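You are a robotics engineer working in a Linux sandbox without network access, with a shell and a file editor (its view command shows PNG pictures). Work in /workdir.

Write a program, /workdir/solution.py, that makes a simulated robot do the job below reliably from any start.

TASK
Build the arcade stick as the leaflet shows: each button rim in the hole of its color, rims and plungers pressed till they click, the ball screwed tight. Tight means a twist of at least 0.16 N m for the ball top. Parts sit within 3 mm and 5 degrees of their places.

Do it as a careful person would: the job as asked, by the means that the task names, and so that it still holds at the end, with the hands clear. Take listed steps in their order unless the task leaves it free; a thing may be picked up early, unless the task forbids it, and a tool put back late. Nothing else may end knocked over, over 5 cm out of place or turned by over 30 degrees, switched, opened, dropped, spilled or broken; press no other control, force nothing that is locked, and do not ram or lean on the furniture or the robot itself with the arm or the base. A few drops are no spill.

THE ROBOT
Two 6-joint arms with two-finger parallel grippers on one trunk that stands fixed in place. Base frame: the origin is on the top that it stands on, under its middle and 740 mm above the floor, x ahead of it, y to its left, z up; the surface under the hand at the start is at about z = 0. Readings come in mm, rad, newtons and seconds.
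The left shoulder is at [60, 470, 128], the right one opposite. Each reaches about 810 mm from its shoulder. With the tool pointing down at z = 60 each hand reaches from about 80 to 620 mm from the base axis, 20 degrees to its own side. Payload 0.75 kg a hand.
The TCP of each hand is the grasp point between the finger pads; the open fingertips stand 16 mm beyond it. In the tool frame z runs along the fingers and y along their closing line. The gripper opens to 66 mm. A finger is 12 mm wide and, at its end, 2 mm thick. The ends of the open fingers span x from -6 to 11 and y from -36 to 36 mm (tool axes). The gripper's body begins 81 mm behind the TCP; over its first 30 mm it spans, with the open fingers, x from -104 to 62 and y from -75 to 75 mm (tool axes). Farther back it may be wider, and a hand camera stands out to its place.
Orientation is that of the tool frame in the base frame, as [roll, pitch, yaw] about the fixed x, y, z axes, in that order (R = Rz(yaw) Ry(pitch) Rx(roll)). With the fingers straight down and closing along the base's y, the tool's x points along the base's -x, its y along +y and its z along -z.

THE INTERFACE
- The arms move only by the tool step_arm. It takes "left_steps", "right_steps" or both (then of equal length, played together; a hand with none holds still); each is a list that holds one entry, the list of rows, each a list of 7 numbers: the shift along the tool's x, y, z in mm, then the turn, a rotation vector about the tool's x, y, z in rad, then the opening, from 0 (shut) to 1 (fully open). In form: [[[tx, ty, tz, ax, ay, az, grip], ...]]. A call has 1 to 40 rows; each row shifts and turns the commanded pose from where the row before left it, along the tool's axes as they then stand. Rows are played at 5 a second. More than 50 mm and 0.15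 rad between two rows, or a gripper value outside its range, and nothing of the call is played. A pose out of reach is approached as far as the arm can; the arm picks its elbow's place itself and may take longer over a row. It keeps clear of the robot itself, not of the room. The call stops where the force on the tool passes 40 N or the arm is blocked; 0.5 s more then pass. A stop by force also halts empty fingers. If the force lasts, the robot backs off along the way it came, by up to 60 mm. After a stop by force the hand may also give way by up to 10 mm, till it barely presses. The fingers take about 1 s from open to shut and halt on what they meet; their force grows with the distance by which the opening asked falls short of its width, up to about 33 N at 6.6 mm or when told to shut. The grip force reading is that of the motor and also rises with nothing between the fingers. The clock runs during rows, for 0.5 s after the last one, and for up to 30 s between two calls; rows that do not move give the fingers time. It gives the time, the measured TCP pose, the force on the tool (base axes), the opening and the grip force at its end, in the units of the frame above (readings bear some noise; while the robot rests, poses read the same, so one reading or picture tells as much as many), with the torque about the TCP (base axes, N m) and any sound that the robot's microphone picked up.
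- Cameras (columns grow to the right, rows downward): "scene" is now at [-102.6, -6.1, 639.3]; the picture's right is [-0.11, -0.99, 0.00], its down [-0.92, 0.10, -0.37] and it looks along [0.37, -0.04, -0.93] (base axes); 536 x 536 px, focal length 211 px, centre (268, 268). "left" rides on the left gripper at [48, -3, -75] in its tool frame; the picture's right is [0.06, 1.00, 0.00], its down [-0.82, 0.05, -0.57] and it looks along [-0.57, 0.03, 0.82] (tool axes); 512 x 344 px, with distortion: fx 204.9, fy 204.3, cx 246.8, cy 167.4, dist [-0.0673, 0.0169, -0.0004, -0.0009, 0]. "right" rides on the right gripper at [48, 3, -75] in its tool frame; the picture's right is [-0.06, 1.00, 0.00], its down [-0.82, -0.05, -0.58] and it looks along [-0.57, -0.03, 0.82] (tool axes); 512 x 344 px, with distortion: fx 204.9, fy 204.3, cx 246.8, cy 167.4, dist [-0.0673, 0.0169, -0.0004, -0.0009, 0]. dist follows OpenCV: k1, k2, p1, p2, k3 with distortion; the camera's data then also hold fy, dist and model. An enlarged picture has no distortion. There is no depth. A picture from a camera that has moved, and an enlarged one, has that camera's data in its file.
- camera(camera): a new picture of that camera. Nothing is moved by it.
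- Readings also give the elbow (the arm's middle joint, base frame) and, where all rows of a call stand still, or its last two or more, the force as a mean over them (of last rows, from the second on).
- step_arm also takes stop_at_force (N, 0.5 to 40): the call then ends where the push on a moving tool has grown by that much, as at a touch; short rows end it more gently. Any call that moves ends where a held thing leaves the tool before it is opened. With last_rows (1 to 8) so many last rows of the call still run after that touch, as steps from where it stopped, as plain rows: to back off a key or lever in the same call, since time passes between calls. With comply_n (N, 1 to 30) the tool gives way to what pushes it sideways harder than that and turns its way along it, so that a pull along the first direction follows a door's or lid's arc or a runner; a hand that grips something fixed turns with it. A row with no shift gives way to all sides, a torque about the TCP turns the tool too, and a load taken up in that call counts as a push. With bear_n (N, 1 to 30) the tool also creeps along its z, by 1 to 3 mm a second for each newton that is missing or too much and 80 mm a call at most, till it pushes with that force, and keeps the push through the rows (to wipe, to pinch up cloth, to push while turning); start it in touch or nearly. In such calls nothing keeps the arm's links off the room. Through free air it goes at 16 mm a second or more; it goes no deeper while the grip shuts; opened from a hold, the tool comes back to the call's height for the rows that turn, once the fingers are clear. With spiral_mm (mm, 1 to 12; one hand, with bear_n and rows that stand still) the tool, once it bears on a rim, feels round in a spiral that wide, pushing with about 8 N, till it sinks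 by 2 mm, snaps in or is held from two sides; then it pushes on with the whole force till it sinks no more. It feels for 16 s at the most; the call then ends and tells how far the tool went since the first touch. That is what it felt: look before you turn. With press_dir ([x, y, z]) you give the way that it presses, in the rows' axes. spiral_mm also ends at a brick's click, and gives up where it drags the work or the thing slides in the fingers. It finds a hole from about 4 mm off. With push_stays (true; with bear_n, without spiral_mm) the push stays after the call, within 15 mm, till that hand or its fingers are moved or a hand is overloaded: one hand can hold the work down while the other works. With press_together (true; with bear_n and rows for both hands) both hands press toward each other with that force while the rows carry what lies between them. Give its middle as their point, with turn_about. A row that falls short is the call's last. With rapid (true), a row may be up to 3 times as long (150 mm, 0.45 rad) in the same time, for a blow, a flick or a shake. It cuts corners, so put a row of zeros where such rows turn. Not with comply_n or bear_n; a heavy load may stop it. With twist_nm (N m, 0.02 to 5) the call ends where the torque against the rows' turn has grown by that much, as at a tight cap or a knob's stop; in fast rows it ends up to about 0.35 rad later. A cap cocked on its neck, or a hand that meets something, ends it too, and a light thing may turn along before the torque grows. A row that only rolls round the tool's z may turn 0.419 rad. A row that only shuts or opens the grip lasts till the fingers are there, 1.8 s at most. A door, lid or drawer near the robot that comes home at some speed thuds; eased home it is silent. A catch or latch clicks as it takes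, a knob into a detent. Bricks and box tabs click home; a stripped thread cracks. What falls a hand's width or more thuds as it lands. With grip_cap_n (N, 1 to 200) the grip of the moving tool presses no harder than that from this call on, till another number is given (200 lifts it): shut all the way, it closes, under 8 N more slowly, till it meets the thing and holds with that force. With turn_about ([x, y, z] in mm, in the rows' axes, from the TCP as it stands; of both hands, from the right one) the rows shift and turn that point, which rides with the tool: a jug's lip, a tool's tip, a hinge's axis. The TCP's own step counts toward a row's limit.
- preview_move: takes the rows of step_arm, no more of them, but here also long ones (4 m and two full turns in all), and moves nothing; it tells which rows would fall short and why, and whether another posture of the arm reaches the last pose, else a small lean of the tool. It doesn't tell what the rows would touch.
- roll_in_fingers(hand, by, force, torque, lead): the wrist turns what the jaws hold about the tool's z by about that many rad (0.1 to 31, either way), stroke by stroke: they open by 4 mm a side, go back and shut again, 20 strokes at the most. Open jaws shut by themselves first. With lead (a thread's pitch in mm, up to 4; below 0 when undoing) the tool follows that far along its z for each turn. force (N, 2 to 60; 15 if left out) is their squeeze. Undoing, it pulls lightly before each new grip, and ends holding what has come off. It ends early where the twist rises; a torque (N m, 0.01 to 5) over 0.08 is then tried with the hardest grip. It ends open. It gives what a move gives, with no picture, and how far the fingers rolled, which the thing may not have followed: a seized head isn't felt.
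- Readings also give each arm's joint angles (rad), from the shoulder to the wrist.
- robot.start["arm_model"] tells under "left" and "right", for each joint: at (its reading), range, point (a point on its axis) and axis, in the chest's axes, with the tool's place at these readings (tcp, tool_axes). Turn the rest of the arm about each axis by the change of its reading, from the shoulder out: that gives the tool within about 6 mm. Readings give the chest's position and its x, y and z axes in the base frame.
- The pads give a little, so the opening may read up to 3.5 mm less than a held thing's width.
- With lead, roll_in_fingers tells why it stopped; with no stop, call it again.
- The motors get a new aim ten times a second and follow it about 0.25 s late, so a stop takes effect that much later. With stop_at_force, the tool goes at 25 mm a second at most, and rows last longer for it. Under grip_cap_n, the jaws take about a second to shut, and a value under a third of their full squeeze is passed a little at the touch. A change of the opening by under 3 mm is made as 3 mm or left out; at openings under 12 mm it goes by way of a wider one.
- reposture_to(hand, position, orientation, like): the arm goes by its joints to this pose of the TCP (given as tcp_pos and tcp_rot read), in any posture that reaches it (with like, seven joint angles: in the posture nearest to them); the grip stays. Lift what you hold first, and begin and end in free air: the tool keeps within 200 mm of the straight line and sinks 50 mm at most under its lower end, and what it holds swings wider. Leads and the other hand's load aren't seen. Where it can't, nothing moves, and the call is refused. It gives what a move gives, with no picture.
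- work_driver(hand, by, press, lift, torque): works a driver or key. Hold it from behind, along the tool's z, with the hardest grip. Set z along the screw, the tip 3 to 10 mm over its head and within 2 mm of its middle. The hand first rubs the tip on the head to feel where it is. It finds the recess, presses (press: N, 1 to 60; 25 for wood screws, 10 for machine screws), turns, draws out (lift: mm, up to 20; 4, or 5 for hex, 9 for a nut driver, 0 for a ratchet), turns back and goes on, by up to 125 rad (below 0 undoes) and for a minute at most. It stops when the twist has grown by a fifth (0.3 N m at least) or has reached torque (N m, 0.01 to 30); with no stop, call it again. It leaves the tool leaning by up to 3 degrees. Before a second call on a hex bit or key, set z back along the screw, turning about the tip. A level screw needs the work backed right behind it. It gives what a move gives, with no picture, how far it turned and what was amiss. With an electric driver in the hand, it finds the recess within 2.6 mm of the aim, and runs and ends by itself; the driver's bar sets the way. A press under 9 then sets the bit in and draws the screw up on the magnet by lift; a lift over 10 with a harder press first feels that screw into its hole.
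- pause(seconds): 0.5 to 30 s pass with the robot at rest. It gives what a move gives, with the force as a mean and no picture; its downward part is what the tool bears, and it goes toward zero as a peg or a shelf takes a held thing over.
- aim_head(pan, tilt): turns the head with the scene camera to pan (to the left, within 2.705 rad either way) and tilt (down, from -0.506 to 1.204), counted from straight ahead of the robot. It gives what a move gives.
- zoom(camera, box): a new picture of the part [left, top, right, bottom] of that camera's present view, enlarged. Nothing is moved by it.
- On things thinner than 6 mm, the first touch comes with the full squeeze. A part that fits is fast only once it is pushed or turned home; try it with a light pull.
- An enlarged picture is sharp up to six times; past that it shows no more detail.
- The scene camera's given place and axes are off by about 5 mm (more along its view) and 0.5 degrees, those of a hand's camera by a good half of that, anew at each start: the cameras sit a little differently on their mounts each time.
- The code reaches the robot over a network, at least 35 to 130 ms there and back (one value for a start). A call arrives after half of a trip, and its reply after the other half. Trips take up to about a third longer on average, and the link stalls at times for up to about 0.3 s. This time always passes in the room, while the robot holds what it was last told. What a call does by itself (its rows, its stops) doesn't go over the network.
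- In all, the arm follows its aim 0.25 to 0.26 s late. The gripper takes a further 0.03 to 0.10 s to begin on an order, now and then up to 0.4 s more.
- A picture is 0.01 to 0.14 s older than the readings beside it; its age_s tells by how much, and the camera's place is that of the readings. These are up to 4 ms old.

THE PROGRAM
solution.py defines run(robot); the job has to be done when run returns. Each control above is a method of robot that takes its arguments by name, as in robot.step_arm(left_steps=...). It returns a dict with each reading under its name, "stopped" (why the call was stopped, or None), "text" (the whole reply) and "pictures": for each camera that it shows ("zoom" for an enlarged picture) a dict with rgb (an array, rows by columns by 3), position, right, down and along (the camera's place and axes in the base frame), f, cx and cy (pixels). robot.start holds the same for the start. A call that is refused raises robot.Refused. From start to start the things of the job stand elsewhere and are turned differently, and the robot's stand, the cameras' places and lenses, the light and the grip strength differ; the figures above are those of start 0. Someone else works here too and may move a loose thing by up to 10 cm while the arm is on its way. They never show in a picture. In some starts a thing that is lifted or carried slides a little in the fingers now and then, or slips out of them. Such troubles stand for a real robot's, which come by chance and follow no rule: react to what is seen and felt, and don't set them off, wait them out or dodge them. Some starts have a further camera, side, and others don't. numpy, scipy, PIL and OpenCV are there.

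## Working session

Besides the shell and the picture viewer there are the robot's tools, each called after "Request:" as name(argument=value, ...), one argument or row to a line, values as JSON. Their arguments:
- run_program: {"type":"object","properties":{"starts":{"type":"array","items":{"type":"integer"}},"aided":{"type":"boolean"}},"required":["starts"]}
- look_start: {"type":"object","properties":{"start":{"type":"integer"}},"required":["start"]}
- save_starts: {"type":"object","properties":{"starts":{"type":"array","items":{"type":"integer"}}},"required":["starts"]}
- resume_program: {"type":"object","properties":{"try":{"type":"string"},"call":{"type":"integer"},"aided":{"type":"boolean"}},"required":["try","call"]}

Start 0 reads:
time: 0.0
left_tcp_pos: [351.7, 47.7, 229.3]
left_tcp_rot: [3.129, -0.007, 3.14]
left_ft_force: [-1.4, 1.8, -1.0]
left_ft_torque: [-0.09, -0.07, 0.01]
left_gripper_width: 66.0
left_grip_force: 0.1
left_joint angles: [0.967, 0.679, 0.0, 0.536, 0.0, 1.943, 0.965]
left_elbow: [193.1, 277.2, 324.0]
right_tcp_pos: [382.2, -271.9, 231.2]
right_tcp_rot: [-3.136, -0.011, -3.138]
right_ft_force: [-1.1, 0.4, 0.7]
right_ft_torque: [0.0, 0.02, 0.01]
right_gripper_width: 66.0
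right_grip_force: 0.0
right_joint angles: [0.552, 0.07, 0.0, 1.475, 0.002, 1.607, 0.546]
right_elbow: [129.1, -428.0, 422.9]
chest position: [-0.1, -0.0, 127.9]
chest axes: [[1.0, 0.0, 0.0], [0.0, 1.0, 0.0], [0.0, 0.0, 1.0]]
head pan, tilt: [-0.106, 1.192]
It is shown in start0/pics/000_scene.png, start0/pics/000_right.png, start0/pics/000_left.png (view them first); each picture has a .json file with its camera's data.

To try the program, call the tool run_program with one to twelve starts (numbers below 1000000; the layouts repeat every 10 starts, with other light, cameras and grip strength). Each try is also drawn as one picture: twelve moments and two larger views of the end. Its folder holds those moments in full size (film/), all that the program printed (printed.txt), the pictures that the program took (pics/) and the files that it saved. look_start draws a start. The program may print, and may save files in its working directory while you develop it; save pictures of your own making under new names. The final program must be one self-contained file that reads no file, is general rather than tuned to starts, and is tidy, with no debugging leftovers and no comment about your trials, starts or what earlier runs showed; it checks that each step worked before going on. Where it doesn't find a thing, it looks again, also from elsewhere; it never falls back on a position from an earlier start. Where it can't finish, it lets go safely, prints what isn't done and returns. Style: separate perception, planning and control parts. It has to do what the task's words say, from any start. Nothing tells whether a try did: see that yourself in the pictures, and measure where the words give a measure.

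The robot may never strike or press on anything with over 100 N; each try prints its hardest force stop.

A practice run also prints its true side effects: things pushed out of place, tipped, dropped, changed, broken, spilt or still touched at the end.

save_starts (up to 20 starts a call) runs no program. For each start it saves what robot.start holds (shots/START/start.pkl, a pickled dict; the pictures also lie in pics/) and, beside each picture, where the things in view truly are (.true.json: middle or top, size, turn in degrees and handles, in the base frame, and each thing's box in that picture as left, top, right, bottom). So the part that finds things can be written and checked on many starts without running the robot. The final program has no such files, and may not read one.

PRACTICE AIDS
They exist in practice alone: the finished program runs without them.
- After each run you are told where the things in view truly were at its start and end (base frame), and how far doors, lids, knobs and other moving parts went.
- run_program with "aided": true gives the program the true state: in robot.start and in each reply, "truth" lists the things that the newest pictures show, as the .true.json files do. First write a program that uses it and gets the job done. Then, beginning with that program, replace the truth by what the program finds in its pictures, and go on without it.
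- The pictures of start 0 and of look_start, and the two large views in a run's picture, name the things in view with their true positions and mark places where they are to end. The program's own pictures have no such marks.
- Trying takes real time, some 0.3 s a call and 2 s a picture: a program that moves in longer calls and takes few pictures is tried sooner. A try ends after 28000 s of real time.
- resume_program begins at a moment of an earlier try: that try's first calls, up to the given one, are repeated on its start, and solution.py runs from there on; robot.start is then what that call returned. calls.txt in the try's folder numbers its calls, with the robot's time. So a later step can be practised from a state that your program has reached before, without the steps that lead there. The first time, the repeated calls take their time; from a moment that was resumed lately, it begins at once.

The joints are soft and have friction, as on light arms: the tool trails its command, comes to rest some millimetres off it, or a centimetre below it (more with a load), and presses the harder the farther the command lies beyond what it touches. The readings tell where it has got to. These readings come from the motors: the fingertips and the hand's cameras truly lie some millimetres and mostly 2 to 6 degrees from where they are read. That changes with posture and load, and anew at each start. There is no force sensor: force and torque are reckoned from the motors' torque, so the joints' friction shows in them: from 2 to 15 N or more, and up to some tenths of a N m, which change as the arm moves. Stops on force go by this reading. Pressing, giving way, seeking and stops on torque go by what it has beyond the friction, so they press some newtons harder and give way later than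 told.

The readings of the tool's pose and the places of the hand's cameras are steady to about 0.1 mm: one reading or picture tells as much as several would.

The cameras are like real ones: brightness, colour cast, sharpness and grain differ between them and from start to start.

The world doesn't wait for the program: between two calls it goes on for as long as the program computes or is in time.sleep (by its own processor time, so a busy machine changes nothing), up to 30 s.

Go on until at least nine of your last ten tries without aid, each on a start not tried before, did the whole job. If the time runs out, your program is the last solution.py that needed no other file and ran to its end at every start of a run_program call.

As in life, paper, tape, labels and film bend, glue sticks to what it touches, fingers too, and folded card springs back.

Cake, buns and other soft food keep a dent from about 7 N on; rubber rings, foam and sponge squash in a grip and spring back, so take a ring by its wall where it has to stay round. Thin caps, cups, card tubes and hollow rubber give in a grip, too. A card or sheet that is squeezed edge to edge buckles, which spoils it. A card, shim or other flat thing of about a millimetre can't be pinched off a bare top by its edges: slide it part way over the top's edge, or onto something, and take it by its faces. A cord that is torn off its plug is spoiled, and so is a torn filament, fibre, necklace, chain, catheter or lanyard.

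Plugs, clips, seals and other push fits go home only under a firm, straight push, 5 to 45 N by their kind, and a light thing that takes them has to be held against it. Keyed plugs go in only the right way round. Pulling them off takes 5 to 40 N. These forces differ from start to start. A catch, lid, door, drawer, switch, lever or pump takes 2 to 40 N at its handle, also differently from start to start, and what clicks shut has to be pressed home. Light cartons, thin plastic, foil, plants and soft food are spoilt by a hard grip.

```bash
cd /workdir; ls -laR . | head -50; cat start0/pics/*.json; nproc; free -g; python3 -c "import cv2, numpy, scipy; print(cv2.__version__, numpy.__version__, scipy.__version__)"
```

```text
.:
total 16
drwxr-xr-x  4 agent agent 4096 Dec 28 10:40 .
drwxr-xr-x 22 root  root  4096 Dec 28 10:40 ..
drwxr-xr-x  2 agent agent 4096 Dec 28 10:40 pics
drwxr-xr-x  3 agent agent 4096 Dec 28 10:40 start0

./pics:
total 8
drwxr-xr-x 2 agent agent 4096 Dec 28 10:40 .
drwxr-xr-x 4 agent agent 4096 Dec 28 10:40 ..

./start0:
total 12
drwxr-xr-x 3 agent agent 4096 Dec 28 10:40 .
drwxr-xr-x 4 agent agent 4096 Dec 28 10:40 ..
drwxr-xr-x 2 agent agent 4096 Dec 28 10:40 pics

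./start0/pics:
total 924
drwxr-xr-x 2 agent agent   4096 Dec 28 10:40 .
drwxr-xr-x 3 agent agent   4096 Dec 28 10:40 ..
-rw-r--r-- 1 agent agent    274 Jan  1  1970 000_left.json
-rw-r--r-- 1 agent agent 245823 Jan  1  1970 000_left.png
-rw-r--r-- 1 agent agent    277 Jan  1  1970 000_right.json
-rw-r--r-- 1 agent agent 255609 Jan  1  1970 000_right.png
-rw-r--r-- 1 agent agent    195 Jan  1  1970 000_scene.json
-rw-r--r-- 1 agent agent 415556 Jan  1  1970 000_scene.png
{"position": [304.6, 44.0, 304.1], "right": [-0.0583, 0.9982, 0.0116], "down": [0.8205, 0.0412, 0.5703], "along": [0.5687, 0.0427, -0.8214], "f": 204.9, "cx": 246.8, "cy": 167.4, "fy": 204.3, "dist": [-0.0673, 0.0169, -0.0004, -0.0009, 0], "model": "radial", "age_s": 0.045}{"position": [334.4, -269.0, 307.0], "right": [0.0561, 0.9984, -0.0059], "down": [0.8219, -0.0429, 0.5681], "along": [0.567, -0.0368, -0.8229], "f": 204.9, "cx": 246.8, "cy": 167.4, "fy": 204.3, "dist": [-0.0673, 0.0169, -0.0004, -0.0009, 0], "model": "radial", "age_s": 0.033}{"position": [-102.6, -6.1, 639.3], "right": [-0.1062, -0.9943, 0.0], "down": [-0.924, 0.0987, -0.3693], "along": [0.3673, -0.0392, -0.9293], "f": 211.3, "cx": 268.0, "cy": 268.0, "age_s": 0.055}2
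               total        used        free      shared  buff/cache   available
Mem:               3           0           3           0           0           3
Swap:              0           0           0
4.12.0 2.3.5 1.16.1
```

View /workdir/start0/pics/000_scene.png

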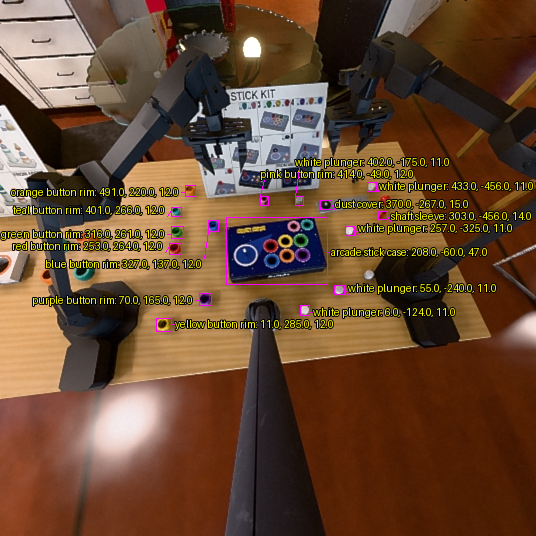

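View /workdir/start0/pics/000_right.png

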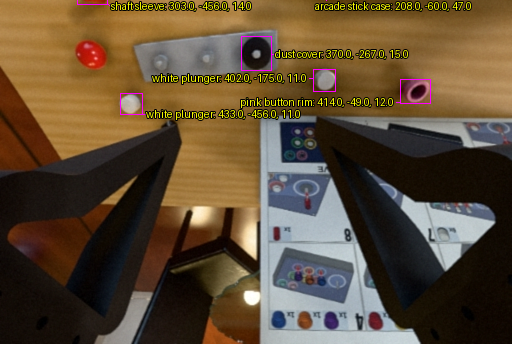

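View /workdir/start0/pics/000_left.png

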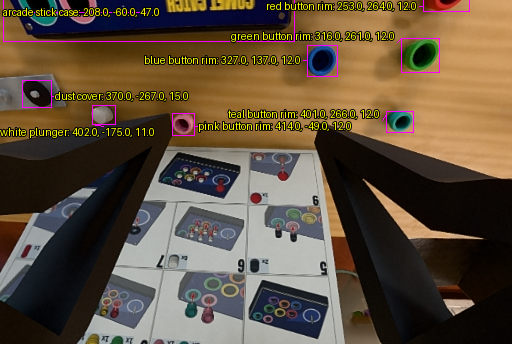

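Request:
save_starts(
  starts=[0,1,2,3,4,5,6,7,8,9,10,11,12,13,14,15,16,17,18,19],
)

```text
shots/0: start.pkl, pics/000_scene.true.json, pics/000_right.true.json, pics/000_left.true.json
shots/1: start.pkl, pics/000_scene.true.json, pics/000_right.true.json, pics/000_left.true.json
shots/2: start.pkl, pics/000_scene.true.json, pics/000_right.true.json, pics/000_left.true.json, pics/000_side.true.json
shots/3: start.pkl, pics/000_scene.true.json, pics/000_right.true.json, pics/000_left.true.json
shots/4: start.pkl, pics/000_scene.true.json, pics/000_right.true.json, pics/000_left.true.json, pics/000_side.true.json
shots/5: start.pkl, pics/000_scene.true.json, pics/000_right.true.json, pics/000_left.true.json
shots/6: start.pkl, pics/000_scene.true.json, pics/000_right.true.json, pics/000_left.true.json, pics/000_side.true.json
shots/7: start.pkl, pics/000_scene.true.json, pics/000_right.true.json, pics/000_left.true.json
shots/8: start.pkl, pics/000_scene.true.json, pics/000_right.true.json, pics/000_left.true.json
shots/9: start.pkl, pics/000_scene.true.json, pics/000_right.true.json, pics/000_left.true.json, pics/000_side.true.json
shots/10: start.pkl, pics/000_scene.true.json, pics/000_right.true.json, pics/000_left.true.json
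shots/11: start.pkl, pics/000_scene.true.json, pics/000_right.true.json, pics/000_left.true.json
shots/12: start.pkl, pics/000_scene.true.json, pics/000_right.true.json, pics/000_left.true.json
shots/13: start.pkl, pics/000_scene.true.json, pics/000_right.true.json, pics/000_left.true.json
shots/14: start.pkl, pics/000_scene.true.json, pics/000_right.true.json, pics/000_left.true.json
shots/15: start.pkl, pics/000_scene.true.json, pics/000_right.true.json, pics/000_left.true.json, pics/000_side.true.json
shots/16: start.pkl, pics/000_scene.true.json, pics/000_right.true.json, pics/000_left.true.json, pics/000_side.true.json
shots/17: start.pkl, pics/000_scene.true.json, pics/000_right.true.json, pics/000_left.true.json, pics/000_side.true.json
shots/18: start.pkl, pics/000_scene.true.json, pics/000_right.true.json, pics/000_left.true.json, pics/000_side.true.json
shots/19: start.pkl, pics/000_scene.true.json, pics/000_right.true.json, pics/000_left.true.json
```

Request:
look_start(
  start=1,
)

```text
time: 0.0
left_tcp_pos: [312.6, 167.5, 232.2]
left_tcp_rot: [3.133, -0.007, 3.14]
left_ft_force: [0.2, 0.9, -1.2]
left_ft_torque: [-0.04, 0.01, 0.0]
left_gripper_width: 66.0
left_grip_force: 0.1
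left_joint angles: [0.874, 0.126, 0.0, 1.398, 0.0, 1.628, 0.873]
left_elbow: [121.9, 395.8, 417.9]
right_tcp_pos: [340.9, -95.2, 230.6]
right_tcp_rot: [-3.131, -0.009, -3.14]
right_ft_force: [0.4, 0.3, 0.1]
right_ft_torque: [-0.03, -0.03, 0.0]
right_gripper_width: 66.0
right_grip_force: 0.0
right_joint angles: [0.927, 0.415, 0.0, 0.981, 0.0, 1.759, 0.923]
right_elbow: [165.0, -329.9, 378.2]
chest position: [0.0, 0.2, 128.2]
chest axes: [[1.0, -0.0002, 0.0], [0.0002, 1.0, 0.0], [0.0, 0.0, 1.0]]
head pan, tilt: [-0.012, 1.133]
pictures: runs/002_start1/pics/000_scene.png, runs/002_start1/pics/000_right.png, runs/002_start1/pics/000_left.png
```

```bash
cd /workdir; cat shots/0/pics/000_scene.true.json; echo; cat shots/0/pics/000_right.true.json; echo; cat shots/0/pics/000_left.true.json; python3 -c "
import pickle
d=pickle.load(open('shots/0/start.pkl','rb'))
for k,v in d.items():
    if k=='pictures':
        for c,p in v.items(): print(c,{a:(b.shape if a=='rgb' else b) for a,b in p.items()})
    else: print(k,':',v)
"
```

```text
{"time_s": 0.0, "things": [{"name": "arcade stick case", "centre": [208.0, -60.0, 47.0], "size": [298.0, 182.0, 94.0], "yaw": -89.0, "tilt": 0, "foot_top_z": [0.0, 94.0], "box": [226, 217, 327, 284]}, {"name": "dust cover", "centre": [370.0, -267.0, 15.0], "size": [38.0, 36.0, 4.0], "yaw": -86.0, "tilt": 0, "foot_top_z": [13.0, 17.0], "box": [320, 200, 331, 209]}, {"name": "shaft sleeve", "centre": [303.0, -456.0, 14.0], "size": [15.0, 15.0, 28.0], "yaw": -64.0, "tilt": 0, "foot_top_z": [0.0, 28.0], "box": [378, 211, 387, 219]}, {"name": "red button rim", "centre": [253.0, 264.0, 12.0], "size": [35.0, 33.0, 24.0], "yaw": -81.0, "tilt": 0, "foot_top_z": [0.0, 24.0], "box": [169, 243, 181, 254]}, {"name": "yellow button rim", "centre": [11.0, 285.0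, 12.0], "size": [35.0, 33.0, 24.0], "yaw": 122.0, "tilt": 0, "foot_top_z": [0.0, 24.0], "box": [156, 318, 171, 331]}, {"name": "green button rim", "centre": [316.0, 261.0, 12.0], "size": [35.0, 33.0, 24.0], "yaw": -148.0, "tilt": 0, "foot_top_z": [0.0, 24.0], "box": [171, 226, 183, 238]}, {"name": "blue button rim", "centre": [327.0, 137.0, 12.0], "size": [35.0, 33.0, 24.0], "yaw": -165.0, "tilt": 0, "foot_top_z": [0.0, 24.0], "box": [208, 220, 218, 231]}, {"name": "orange button rim", "centre": [491.0, 220.0, 12.0], "size": [35.0, 33.0, 24.0], "yaw": 63.0, "tilt": 0, "foot_top_z": [0.0, 24.0], "box": [185, 185, 195, 196]}, {"name": "purple button rim", "centre": [70.0, 165.0, 12.0], "size": [35.0, 33.0, 24.0], "yaw": -130.0, "tilt": 0, "foot_top_z": [0.0, 24.0], "box": [199, 293, 211, 305]}, {"name": "pink button rim", "centre": [414.0, -49.0, 12.0], "size": [29.0, 28.0, 24.0], "yaw": 152.0, "tilt": 0, "foot_top_z": [0.0, 24.0], "box": [260, 196, 268, 205]}, {"name": "teal button rim", "centre": [401.0, 266.0, 12.0], "size": [29.0, 28.0, 24.0], "yaw": 40.0, "tilt": 0, "foot_top_z": [0.0, 24.0], "box": [171, 207, 181, 216]}, {"name": "white plunger", "centre": [55.0, -240.0, 11.0], "size": [24.0, 24.0, 23.0], "yaw": -169.0, "tilt": 0, "foot_top_z": [0.0, 23.0], "box": [334, 285, 344, 294]}, {"name": "white plunger", "centre": [402.0, -175.0, 11.0], "size": [24.0, 24.0, 23.0], "yaw": -86.0, "tilt": 0, "foot_top_z": [0.0, 23.0], "box": [295, 196, 303, 205]}, {"name": "white plunger", "centre": [6.0, -124.0, 11.0], "size": [24.0, 24.0, 23.0], "yaw": -115.0, "tilt": 0, "foot_top_z": [0.0, 23.0], "box": [300, 305, 309, 315]}, {"name": "white plunger", "centre": [257.0, -325.0, 11.0], "size": [24.0, 24.0, 23.0], "yaw": 109.0, "tilt": 0, "foot_top_z": [0.0, 23.0], "box": [345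, 226, 354, 235]}, {"name": "white plunger", "centre": [433.0, -456.0, 11.0], "size": [24.0, 24.0, 23.0], "yaw": 101.0, "tilt": 0, "foot_top_z": [0.0, 23.0], "box": [367, 182, 376, 191]}]}
{"time_s": 0.0, "things": [{"name": "arcade stick case", "centre": [208.0, -60.0, 47.0], "size": [298.0, 182.0, 94.0], "yaw": -89.0, "tilt": 0, "foot_top_z": [0.0, 94.0], "box": [315, -15, 338, -13]}, {"name": "dust cover", "centre": [370.0, -267.0, 15.0], "size": [38.0, 36.0, 4.0], "yaw": -86.0, "tilt": 0, "foot_top_z": [13.0, 17.0], "box": [241, 36, 271, 70]}, {"name": "shaft sleeve", "centre": [303.0, -456.0, 14.0], "size": [15.0, 15.0, 28.0], "yaw": -64.0, "tilt": 0, "foot_top_z": [0.0, 28.0], "box": [77, -14, 107, 4]}, {"name": "red button rim", "centre": [253.0, 264.0, 12.0], "size": [35.0, 33.0, 24.0], "yaw": -81.0, "tilt": 0, "foot_top_z": [0.0, 24.0]}, {"name": "yellow button rim", "centre": [11.0, 285.0, 12.0], "size": [35.0, 33.0, 24.0], "yaw": 122.0, "tilt": 0, "foot_top_z": [0.0, 24.0]}, {"name": "green button rim", "centre": [316.0, 261.0, 12.0], "size": [35.0, 33.0, 24.0], "yaw": -148.0, "tilt": 0, "foot_top_z": [0.0, 24.0]}, {"name": "blue button rim", "centre": [327.0, 137.0, 12.0], "size": [35.0, 33.0, 24.0], "yaw": -165.0, "tilt": 0, "foot_top_z": [0.0, 24.0]}, {"name": "orange button rim", "centre": [491.0, 220.0, 12.0], "size": [35.0, 33.0, 24.0], "yaw": 63.0, "tilt": 0, "foot_top_z": [0.0, 24.0]}, {"name": "purple button rim", "centre": [70.0, 165.0, 12.0], "size": [35.0, 33.0, 24.0], "yaw": -130.0, "tilt": 0, "foot_top_z": [0.0, 24.0]}, {"name": "pink button rim", "centre": [414.0, -49.0, 12.0], "size": [29.0, 28.0, 24.0], "yaw": 152.0, "tilt": 0, "foot_top_z": [0.0, 24.0], "box": [400, 79, 430, 103]}, {"name": "teal button rim", "centre": [401.0, 266.0, 12.0], "size":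 [29.0, 28.0, 24.0], "yaw": 40.0, "tilt": 0, "foot_top_z": [0.0, 24.0]}, {"name": "white plunger", "centre": [55.0, -240.0, 11.0], "size": [24.0, 24.0, 23.0], "yaw": -169.0, "tilt": 0, "foot_top_z": [0.0, 23.0]}, {"name": "white plunger", "centre": [402.0, -175.0, 11.0], "size": [24.0, 24.0, 23.0], "yaw": -86.0, "tilt": 0, "foot_top_z": [0.0, 23.0], "box": [313, 69, 335, 91]}, {"name": "white plunger", "centre": [6.0, -124.0, 11.0], "size": [24.0, 24.0, 23.0], "yaw": -115.0, "tilt": 0, "foot_top_z": [0.0, 23.0]}, {"name": "white plunger", "centre": [257.0, -325.0, 11.0], "size": [24.0, 24.0, 23.0], "yaw": 109.0, "tilt": 0, "foot_top_z": [0.0, 23.0]}, {"name": "white plunger", "centre": [433.0, -456.0, 11.0], "size": [24.0, 24.0, 23.0], "yaw": 101.0, "tilt": 0, "foot_top_z": [0.0, 23.0], "box": [120, 93, 142, 114]}]}
{"time_s": 0.0, "things": [{"name": "arcade stick case", "centre": [208.0, -60.0, 47.0], "size": [298.0, 182.0, 94.0], "yaw": -89.0, "tilt": 0, "foot_top_z": [0.0, 94.0], "box": [3, -16, 294, 41]}, {"name": "dust cover", "centre": [370.0, -267.0, 15.0], "size": [38.0, 36.0, 4.0], "yaw": -86.0, "tilt": 0, "foot_top_z": [13.0, 17.0], "box": [22, 80, 51, 107]}, {"name": "shaft sleeve", "centre": [303.0, -456.0, 14.0], "size": [15.0, 15.0, 28.0], "yaw": -64.0, "tilt": 0, "foot_top_z": [0.0, 28.0]}, {"name": "red button rim", "centre": [253.0, 264.0, 12.0], "size": [35.0, 33.0, 24.0], "yaw": -81.0, "tilt": 0, "foot_top_z": [0.0, 24.0], "box": [423, -12, 469, 11]}, {"name": "yellow button rim", "centre": [11.0, 285.0, 12.0], "size": [35.0, 33.0, 24.0], "yaw": 122.0, "tilt": 0, "foot_top_z": [0.0, 24.0]}, {"name": "green button rim", "centre": [316.0, 261.0, 12.0], "size": [35.0, 33.0, 24.0], "yaw": -148.0, "tilt": 0, "foot_top_z": [0.0, 24.0], "box": [401, 38, 439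, 72]}, {"name": "blue button rim", "centre": [327.0, 137.0, 12.0], "size": [35.0, 33.0, 24.0], "yaw": -165.0, "tilt": 0, "foot_top_z": [0.0, 24.0], "box": [307, 45, 337, 76]}, {"name": "orange button rim", "centre": [491.0, 220.0, 12.0], "size": [35.0, 33.0, 24.0], "yaw": 63.0, "tilt": 0, "foot_top_z": [0.0, 24.0]}, {"name": "purple button rim", "centre": [70.0, 165.0, 12.0], "size": [35.0, 33.0, 24.0], "yaw": -130.0, "tilt": 0, "foot_top_z": [0.0, 24.0]}, {"name": "pink button rim", "centre": [414.0, -49.0, 12.0], "size": [29.0, 28.0, 24.0], "yaw": 152.0, "tilt": 0, "foot_top_z": [0.0, 24.0], "box": [172, 113, 194, 135]}, {"name": "teal button rim", "centre": [401.0, 266.0, 12.0], "size": [29.0, 28.0, 24.0], "yaw": 40.0, "tilt": 0, "foot_top_z": [0.0, 24.0], "box": [386, 111, 413, 132]}, {"name": "white plunger", "centre": [55.0, -240.0, 11.0], "size": [24.0, 24.0, 23.0], "yaw": -169.0, "tilt": 0, "foot_top_z": [0.0, 23.0]}, {"name": "white plunger", "centre": [402.0, -175.0, 11.0], "size": [24.0, 24.0, 23.0], "yaw": -86.0, "tilt": 0, "foot_top_z": [0.0, 23.0], "box": [92, 105, 115, 124]}, {"name": "white plunger", "centre": [6.0, -124.0, 11.0], "size": [24.0, 24.0, 23.0], "yaw": -115.0, "tilt": 0, "foot_top_z": [0.0, 23.0]}, {"name": "white plunger", "centre": [257.0, -325.0, 11.0], "size": [24.0, 24.0, 23.0], "yaw": 109.0, "tilt": 0, "foot_top_z": [0.0, 23.0]}, {"name": "white plunger", "centre": [433.0, -456.0, 11.0], "size": [24.0, 24.0, 23.0], "yaw": 101.0, "tilt": 0, "foot_top_z": [0.0, 23.0]}]}stopped : None
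text : time: 0.0
left_tcp_pos: [351.7, 47.7, 229.3]
left_tcp_rot: [3.129, -0.007, 3.14]
left_ft_force: [-1.4, 1.8, -1.0]
left_ft_torque: [-0.09, -0.07, 0.01]
left_gripper_width: 66.0
left_grip_force: 0.1
left_joint angles: [0.967, 0.679, 0.0, 0.536, 0.0, 1.943, 0.965]
left_elbow: [193.1, 277.2, 324.0]
right_tcp_pos: [382.2, -271.9, 231.2]
right_tcp_rot: [-3.136, -0.011, -3.138]
right_ft_force: [-1.1, 0.4, 0.7]
right_ft_torque: [0.0, 0.02, 0.01]
right_gripper_width: 66.0
right_grip_force: 0.0
right_joint angles: [0.552, 0.07, 0.0, 1.475, 0.002, 1.607, 0.546]
right_elbow: [129.1, -428.0, 422.9]
chest position: [-0.1, -0.0, 127.9]
chest axes: [[1.0, 0.0, 0.0], [0.0, 1.0, 0.0], [0.0, 0.0, 1.0]]
head pan, tilt: [-0.106, 1.192]
time : 0.0
left_tcp_pos : [351.7, 47.7, 229.3]
left_tcp_rot : [3.129, -0.007, 3.14]
left_ft_force : [-1.4, 1.8, -1.0]
left_ft_torque : [-0.09, -0.07, 0.01]
left_gripper_width : 66.0
left_grip_force : 0.1
left_joint angles : [0.967, 0.679, 0.0, 0.536, 0.0, 1.943, 0.965]
left_elbow : [193.1, 277.2, 324.0]
right_tcp_pos : [382.2, -271.9, 231.2]
right_tcp_rot : [-3.136, -0.011, -3.138]
right_ft_force : [-1.1, 0.4, 0.7]
right_ft_torque : [0.0, 0.02, 0.01]
right_gripper_width : 66.0
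right_grip_force : 0.0
right_joint angles : [0.552, 0.07, 0.0, 1.475, 0.002, 1.607, 0.546]
right_elbow : [129.1, -428.0, 422.9]
chest position : [-0.1, -0.0, 127.9]
chest axes : [[1.0, 0.0, 0.0], [0.0, 1.0, 0.0], [0.0, 0.0, 1.0]]
head pan, tilt : [-0.106, 1.192]
scene {'position': array([-102.6,   -6.1,  639.3]), 'right': array([-0.1062, -0.9943,  0.    ]), 'down': array([-0.924 ,  0.0987, -0.3693]), 'along': array([ 0.3673, -0.0392, -0.9293]), 'f': 211.3, 'cx': 268.0, 'cy': 268.0, 'age_s': 0.055, 'rgb': (536, 536, 3)}
right {'position': array([ 334.4, -269. ,  307. ]), 'right': array([ 0.0561,  0.9984, -0.0059]), 'down': array([ 0.8219, -0.0429,  0.5681]), 'along': array([ 0.567 , -0.0368, -0.8229]), 'f': 204.9, 'cx': 246.8, 'cy': 167.4, 'fy': 204.3, 'dist': array([-0.0673,  0.0169, -0.0004, -0.0009,  0.    ]), 'model': 'radial', 'age_s': 0.033, 'rgb': (344, 512, 3)}
left {'position': array([304.6,  44. , 304.1]), 'right': array([-0.0583,  0.9982,  0.0116]), 'down': array([0.8205, 0.0412, 0.5703]), 'along': array([ 0.5687,  0.0427, -0.8214]), 'f': 204.9, 'cx': 246.8, 'cy': 167.4, 'fy': 204.3, 'dist': array([-0.0673,  0.0169, -0.0004, -0.0009,  0.    ]), 'model': 'radial', 'age_s': 0.045, 'rgb': (344, 512, 3)}
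arm_model : {'left': {'at': [0.96674, 0.67876, 0.0, 0.53547, 0.00017, 1.94185, 0.96464], 'range': [[-3.05433, 3.05433], [-1.81514, 1.22173], [0.0, 0.0], [0.03491, 3.10669], [-3.05433, 3.05433], [-1.8326, 2.19911], [-3.05433, 3.05433]], 'point': [[60.0, 470.0, -48.0], [60.0, 470.0, 0.0], [60.0, 470.0, 0.0], [193.3, 276.8, 196.2], [299.8, 122.6, 266.0], [353.0, 45.5, 300.9], [352.1, 46.7, 196.1]], 'axis': [[0.0, 0.0, -1.0], [0.823, 0.568, 0.0], [0.0, 0.0, 0.0], [0.823, 0.568, 0.0], [-0.5323, 0.7712, -0.3491], [0.8231, 0.568, -0.0002], [0.0083, -0.0117, 0.9999]], 'slides': [False, False, False, False, False, False, False], 'tcp': [351.4, 47.8, 101.2], 'tool_axes': [[-1.0, 0.0014, 0.0075], [0.0014, 0.9999, 0.0117], [-0.0075, 0.0117, -0.9999]]}, 'right': {'at': [0.55083, 0.07016, 0.0, 1.47498, 0.00157, 1.6078, 0.54594], 'range': [[-3.05433, 3.05433], [-1.81514, 1.22173], [0.0, 0.0], [0.03491, 3.10669], [-3.05433, 3.05433], [-1.8326, 2.19911], [-3.05433, 3.05433]], 'point': [[60.0, -470.0, -48.0], [60.0, -470.0, 0.0], [60.0, -470.0, 0.0], [128.6, -427.9, 295.1], [298.9, -323.3, 300.3], [384.1, -270.9, 302.8], [383.0, -271.4, 198.1]], 'axis': [[0.0, 0.0, 1.0], [-0.5233, 0.8521, 0.0], [0.0, 0.0, 0.0], [-0.5233, 0.8521, 0.0], [0.8518, 0.5232, 0.0257], [-0.5234, 0.8521, 0.0016], [-0.0105, -0.0046, -0.9999]], 'slides': [False, False, False, False, False, False, False], 'tcp': [382.1, -271.9, 103.1], 'tool_axes': [[-0.9999, -0.004, 0.0098], [-0.0041, 1.0, -0.0046], [-0.0097, -0.0046, -0.9999]]}}
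```

View /workdir/runs/002_start1/pics/000_scene.png

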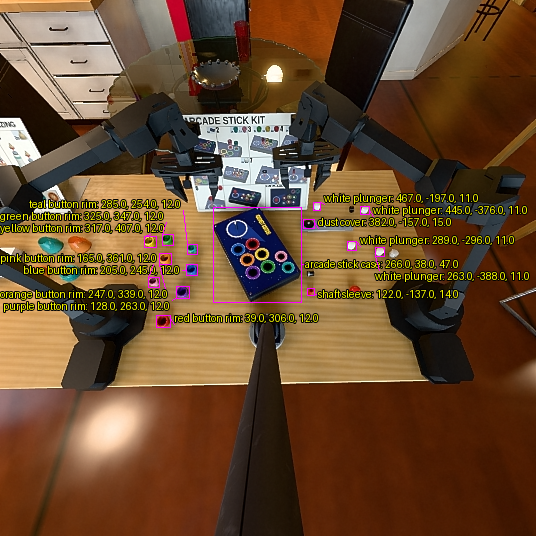

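```bash
cd /workdir; cat > montage.py <<'E'
import sys, cv2, numpy as np, pickle
ims=[]
for s in range(10):
    d=pickle.load(open(f'shots/{s}/start.pkl','rb'))
    im=d['pictures']['scene']['rgb'][60:400,:,::-1]
    im=cv2.resize(im,None,fx=1.5,fy=1.5,interpolation=cv2.INTER_CUBIC)
    cv2.putText(im,str(s),(5,25),0,1,(0,255,0),2)
    ims.append(im)
cv2.imwrite('m0.png',np.vstack([np.hstack(ims[0:2]),np.hstack(ims[2:4])]))
cv2.imwrite('m1.png',np.vstack([np.hstack(ims[4:6]),np.hstack(ims[6:8]),np.hstack(ims[8:10])]))
E
python3 montage.py; python3 - <<'E'
import json,pickle
for s in range(20):
    d=pickle.load(open(f'/workdir/shots/{s}/start.pkl','rb'))
    t=json.load(open(f'/workdir/shots/{s}/pics/000_scene.true.json'))
    print(s, d['chest position'], d['head pan, tilt'], d['pictures']['scene']['position'], d['pictures']['scene']['f'],d['pictures']['scene']['rgb'].shape, d['pictures']['left']['f'],d['pictures']['left']['rgb'].shape, d['arm_model']['left']['point'][1],d['arm_model']['right']['point'][1])
    if s<11:
      for x in t['things']: print('    ',x['name'],x['centre'],x['size'],x['yaw'],x.get('tilt'))
    if 'side' in d['pictures']: print('   side',{a:(b.shape if a=='rgb' else b) for a,b in d['pictures']['side'].items()})
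E
```

```text
0 [-0.1, -0.0, 127.9] [-0.106, 1.192] [-102.6   -6.1  639.3] 211.3 (536, 536, 3) 204.9 (344, 512, 3) [60.0, 470.0, 0.0] [60.0, -470.0, 0.0]
     arcade stick case [208.0, -60.0, 47.0] [298.0, 182.0, 94.0] -89.0 0
     dust cover [370.0, -267.0, 15.0] [38.0, 36.0, 4.0] -86.0 0
     shaft sleeve [303.0, -456.0, 14.0] [15.0, 15.0, 28.0] -64.0 0
     red button rim [253.0, 264.0, 12.0] [35.0, 33.0, 24.0] -81.0 0
     yellow button rim [11.0, 285.0, 12.0] [35.0, 33.0, 24.0] 122.0 0
     green button rim [316.0, 261.0, 12.0] [35.0, 33.0, 24.0] -148.0 0
     blue button rim [327.0, 137.0, 12.0] [35.0, 33.0, 24.0] -165.0 0
     orange button rim [491.0, 220.0, 12.0] [35.0, 33.0, 24.0] 63.0 0
     purple button rim [70.0, 165.0, 12.0] [35.0, 33.0, 24.0] -130.0 0
     pink button rim [414.0, -49.0, 12.0] [29.0, 28.0, 24.0] 152.0 0
     teal button rim [401.0, 266.0, 12.0] [29.0, 28.0, 24.0] 40.0 0
     white plunger [55.0, -240.0, 11.0] [24.0, 24.0, 23.0] -169.0 0
     white plunger [402.0, -175.0, 11.0] [24.0, 24.0, 23.0] -86.0 0
     white plunger [6.0, -124.0, 11.0] [24.0, 24.0, 23.0] -115.0 0
     white plunger [257.0, -325.0, 11.0] [24.0, 24.0, 23.0] 109.0 0
     white plunger [433.0, -456.0, 11.0] [24.0, 24.0, 23.0] 101.0 0
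1 [0.0, 0.2, 128.2] [-0.012, 1.133] [-97.6  -0.7 643. ] 213.0 (536, 536, 3) 204.9 (344, 512, 3) [60.0, 470.0, 0.0] [60.0, -470.0, 0.0]
     arcade stick case [266.0, 38.0, 47.0] [298.0, 182.0, 94.0] -153.0 0
     dust cover [382.0, -157.0, 15.0] [38.0, 36.0, 4.0] -90.0 0
     shaft sleeve [122.0, -137.0, 14.0] [15.0, 15.0, 28.0] -7.0 0
     red button rim [39.0, 306.0, 12.0] [35.0, 33.0, 24.0] 122.0 0
     yellow button rim [317.0, 407.0, 12.0] [35.0, 33.0, 24.0] 5.0 0
     green button rim [325.0, 347.0, 12.0] [35.0, 33.0, 24.0] -160.0 0
     blue button rim [205.0, 245.0, 12.0] [35.0, 33.0, 24.0] 155.0 0
     orange button rim [247.0, 339.0, 12.0] [35.0, 33.0, 24.0] 71.0 0
     purple button rim [128.0, 263.0, 12.0] [35.0, 33.0, 24.0] -92.0 0
     pink button rim [165.0, 361.0, 12.0] [29.0, 28.0, 24.0] 72.0 0
     teal button rim [285.0, 254.0, 12.0] [29.0, 28.0, 24.0] 3.0 0
     white plunger [445.0, -376.0, 11.0] [24.0, 24.0, 23.0] 60.0 0
     white plunger [584.0, -210.0, 11.0] [24.0, 24.0, 23.0] 163.0 0
     white plunger [289.0, -296.0, 11.0] [24.0, 24.0, 23.0] 146.0 0
     white plunger [263.0, -388.0, 11.0] [24.0, 24.0, 23.0] 166.0 0
     white plunger [467.0, -197.0, 11.0] [24.0, 24.0, 23.0] -44.0 0
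2 [0.0, 0.0, 128.0] [-0.002, 1.15] [-9.890e+01 -1.000e-01  6.419e+02] 203.5 (536, 536, 3) 204.9 (344, 512, 3) [60.0, 470.0, 0.0] [60.0, -470.0, 0.0]
     arcade stick case [286.0, 12.0, 47.0] [298.0, 182.0, 94.0] -92.0 0
     dust cover [459.0, -138.0, 15.0] [38.0, 36.0, 4.0] -93.0 0
     shaft sleeve [166.0, -385.0, 14.0] [15.0, 15.0, 28.0] -162.0 0
     red button rim [373.0, 288.0, 12.0] [35.0, 33.0, 24.0] 66.0 0
     yellow button rim [407.0, 209.0, 12.0] [35.0, 33.0, 24.0] -19.0 0
     green button rim [375.0, 467.0, 12.0] [35.0, 33.0, 24.0] 33.0 0
     blue button rim [307.0, 270.0, 12.0] [35.0, 33.0, 24.0] 63.0 0
     orange button rim [435.0, 44.0, 12.0] [35.0, 33.0, 24.0] 56.0 0
     purple button rim [148.0, 284.0, 12.0] [35.0, 33.0, 24.0] -35.0 0
     pink button rim [248.0, 231.0, 12.0] [29.0, 28.0, 24.0] 70.0 0
     teal button rim [432.0, 143.0, 12.0] [29.0, 28.0, 24.0] -161.0 0
     white plunger [142.0, 38.0, 11.0] [24.0, 24.0, 23.0] 139.0 0
     white plunger [306.0, -279.0, 11.0] [24.0, 24.0, 23.0] 179.0 0
     white plunger [359.0, -454.0, 11.0] [24.0, 24.0, 23.0] 9.0 0
     white plunger [524.0, -304.0, 11.0] [24.0, 24.0, 23.0] -149.0 0
     white plunger [85.0, -155.0, 11.0] [24.0, 24.0, 23.0] -38.0 0
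   side {'position': array([1074.4, 1601.4, 1425.8]), 'right': array([-0.992,  0.126,  0.   ]), 'down': array([ 0.0598,  0.471 , -0.8801]), 'along': array([-0.1109, -0.8731, -0.4747]), 'f': 305.8, 'cx': 304.0, 'cy': 228.0, 'age_s': 0.038, 'rgb': (456, 608, 3)}
3 [-0.0, -0.1, 128.0] [-0.093, 1.091] [-94.9  -6.  645.6] 207.1 (536, 536, 3) 204.9 (344, 512, 3) [60.0, 470.0, 0.0] [60.0, -470.0, 0.0]
     arcade stick case [183.0, -55.0, 47.0] [298.0, 182.0, 94.0] -83.0 0
     dust cover [385.0, -288.0, 15.0] [38.0, 36.0, 4.0] -93.0 0
     shaft sleeve [419.0, -432.0, 7.0] [15.0, 15.0, 28.0] 91.0 90
     red button rim [332.0, 137.0, 12.0] [35.0, 33.0, 24.0] 157.0 0
     yellow button rim [269.0, 244.0, 12.0] [35.0, 33.0, 24.0] -54.0 0
     green button rim [194.0, 243.0, 12.0] [35.0, 33.0, 24.0] 173.0 0
     blue button rim [119.0, 190.0, 12.0] [35.0, 33.0, 24.0] -152.0 0
     orange button rim [296.0, 428.0, 12.0] [35.0, 33.0, 24.0] 82.0 0
     purple button rim [267.0, 325.0, 12.0] [35.0, 33.0, 24.0] -32.0 0
     pink button rim [419.0, 220.0, 12.0] [29.0, 28.0, 24.0] 168.0 0
     teal button rim [336.0, 59.0, 12.0] [29.0, 28.0, 24.0] -83.0 0
     white plunger [218.0, -336.0, 11.0] [24.0, 24.0, 23.0] 119.0 0
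     white plunger [253.0, -285.0, 11.0] [24.0, 24.0, 23.0] 75.0 0
     white plunger [322.0, -258.0, 11.0] [24.0, 24.0, 23.0] 79.0 0
     white plunger [452.0, -392.0, 11.0] [24.0, 24.0, 23.0] 30.0 0
     white plunger [333.0, -78.0, 11.0] [24.0, 24.0, 23.0] -93.0 0
4 [-0.0, -0.1, 128.2] [-0.058, 1.134] [-97.9  -3.5 642.8] 204.2 (536, 536, 3) 204.9 (344, 512, 3) [60.0, 470.0, 0.0] [60.0, -470.0, 0.0]
     arcade stick case [255.0, -50.0, 47.0] [298.0, 182.0, 94.0] -90.0 0
     dust cover [367.0, -284.0, 15.0] [38.0, 36.0, 4.0] -87.0 0
     shaft sleeve [424.0, -156.0, 14.0] [15.0, 15.0, 28.0] -61.0 0
     red button rim [64.0, 322.0, 12.0] [35.0, 33.0, 24.0] 175.0 0
     yellow button rim [219.0, 239.0, 12.0] [35.0, 33.0, 24.0] -109.0 0
     green button rim [258.0, 164.0, 12.0] [35.0, 33.0, 24.0] -162.0 0
     blue button rim [217.0, 316.0, 12.0] [35.0, 33.0, 24.0] -125.0 0
     orange button rim [328.0, 249.0, 12.0] [35.0, 33.0, 24.0] 76.0 0
     purple button rim [129.0, 316.0, 12.0] [35.0, 33.0, 24.0] 69.0 0
     pink button rim [26.0, 220.0, 12.0] [29.0, 28.0, 24.0] -73.0 0
     teal button rim [137.0, 249.0, 12.0] [29.0, 28.0, 24.0] -86.0 0
     white plunger [36.0, -164.0, 11.0] [24.0, 24.0, 23.0] 46.0 0
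     white plunger [300.0, -264.0, 11.0] [24.0, 24.0, 23.0] -1.0 0
     white plunger [265.0, -329.0, 11.0] [24.0, 24.0, 23.0] -63.0 0
     white plunger [102.0, -237.0, 11.0] [24.0, 24.0, 23.0] 28.0 0
     white plunger [377.0, -208.0, 11.0] [24.0, 24.0, 23.0] 122.0 0
   side {'position': array([-859.2,  245.7, 1351.9]), 'right': array([-0.4469, -0.8946,  0.    ]), 'down': array([-0.4908,  0.2452, -0.8361]), 'along': array([ 0.748 , -0.3736, -0.5486]), 'f': 289.8, 'cx': 304.0, 'cy': 228.0, 'age_s': 0.105, 'rgb': (456, 608, 3)}
5 [0.1, -0.1, 128.1] [0.014, 0.993] [-88.    1.  652.3] 226.6 (536, 536, 3) 204.9 (344, 512, 3) [60.0, 470.0, 0.0] [60.0, -470.0, 0.0]
     arcade stick case [325.0, -8.0, 47.0] [298.0, 182.0, 94.0] -91.0 0
     dust cover [398.0, -237.0, 15.0] [38.0, 36.0, 4.0] -90.0 0
     shaft sleeve [347.0, -268.0, 14.0] [15.0, 15.0, 28.0] 177.0 0
     red button rim [184.0, 3.0, 12.0] [35.0, 33.0, 24.0] -44.0 0
     yellow button rim [104.0, 202.0, 12.0] [35.0, 33.0, 24.0] -166.0 0
     green button rim [369.0, 240.0, 12.0] [35.0, 33.0, 24.0] 55.0 0
     blue button rim [214.0, 410.0, 12.0] [35.0, 33.0, 24.0] 84.0 0
     orange button rim [459.0, 293.0, 12.0] [35.0, 33.0, 24.0] -37.0 0
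     purple button rim [451.0, 421.0, 12.0] [35.0, 33.0, 24.0] -123.0 0
     pink button rim [231.0, 317.0, 12.0] [29.0, 28.0, 24.0] 85.0 0
     teal button rim [164.0, 184.0, 12.0] [29.0, 28.0, 24.0] 156.0 0
     white plunger [340.0, -455.0, 11.0] [24.0, 24.0, 23.0] 5.0 0
     white plunger [542.0, -276.0, 11.0] [24.0, 24.0, 23.0] 47.0 0
     white plunger [78.0, -51.0, 11.0] [24.0, 24.0, 23.0] -15.0 0
     white plunger [245.0, -240.0, 11.0] [24.0, 24.0, 23.0] 35.0 0
     white plunger [411.0, -471.0, 11.0] [24.0, 24.0, 23.0] -126.0 0Traceback (most recent call last):
  File "<stdin>", line 5, in <module>
KeyError: 'head pan, tilt'
```

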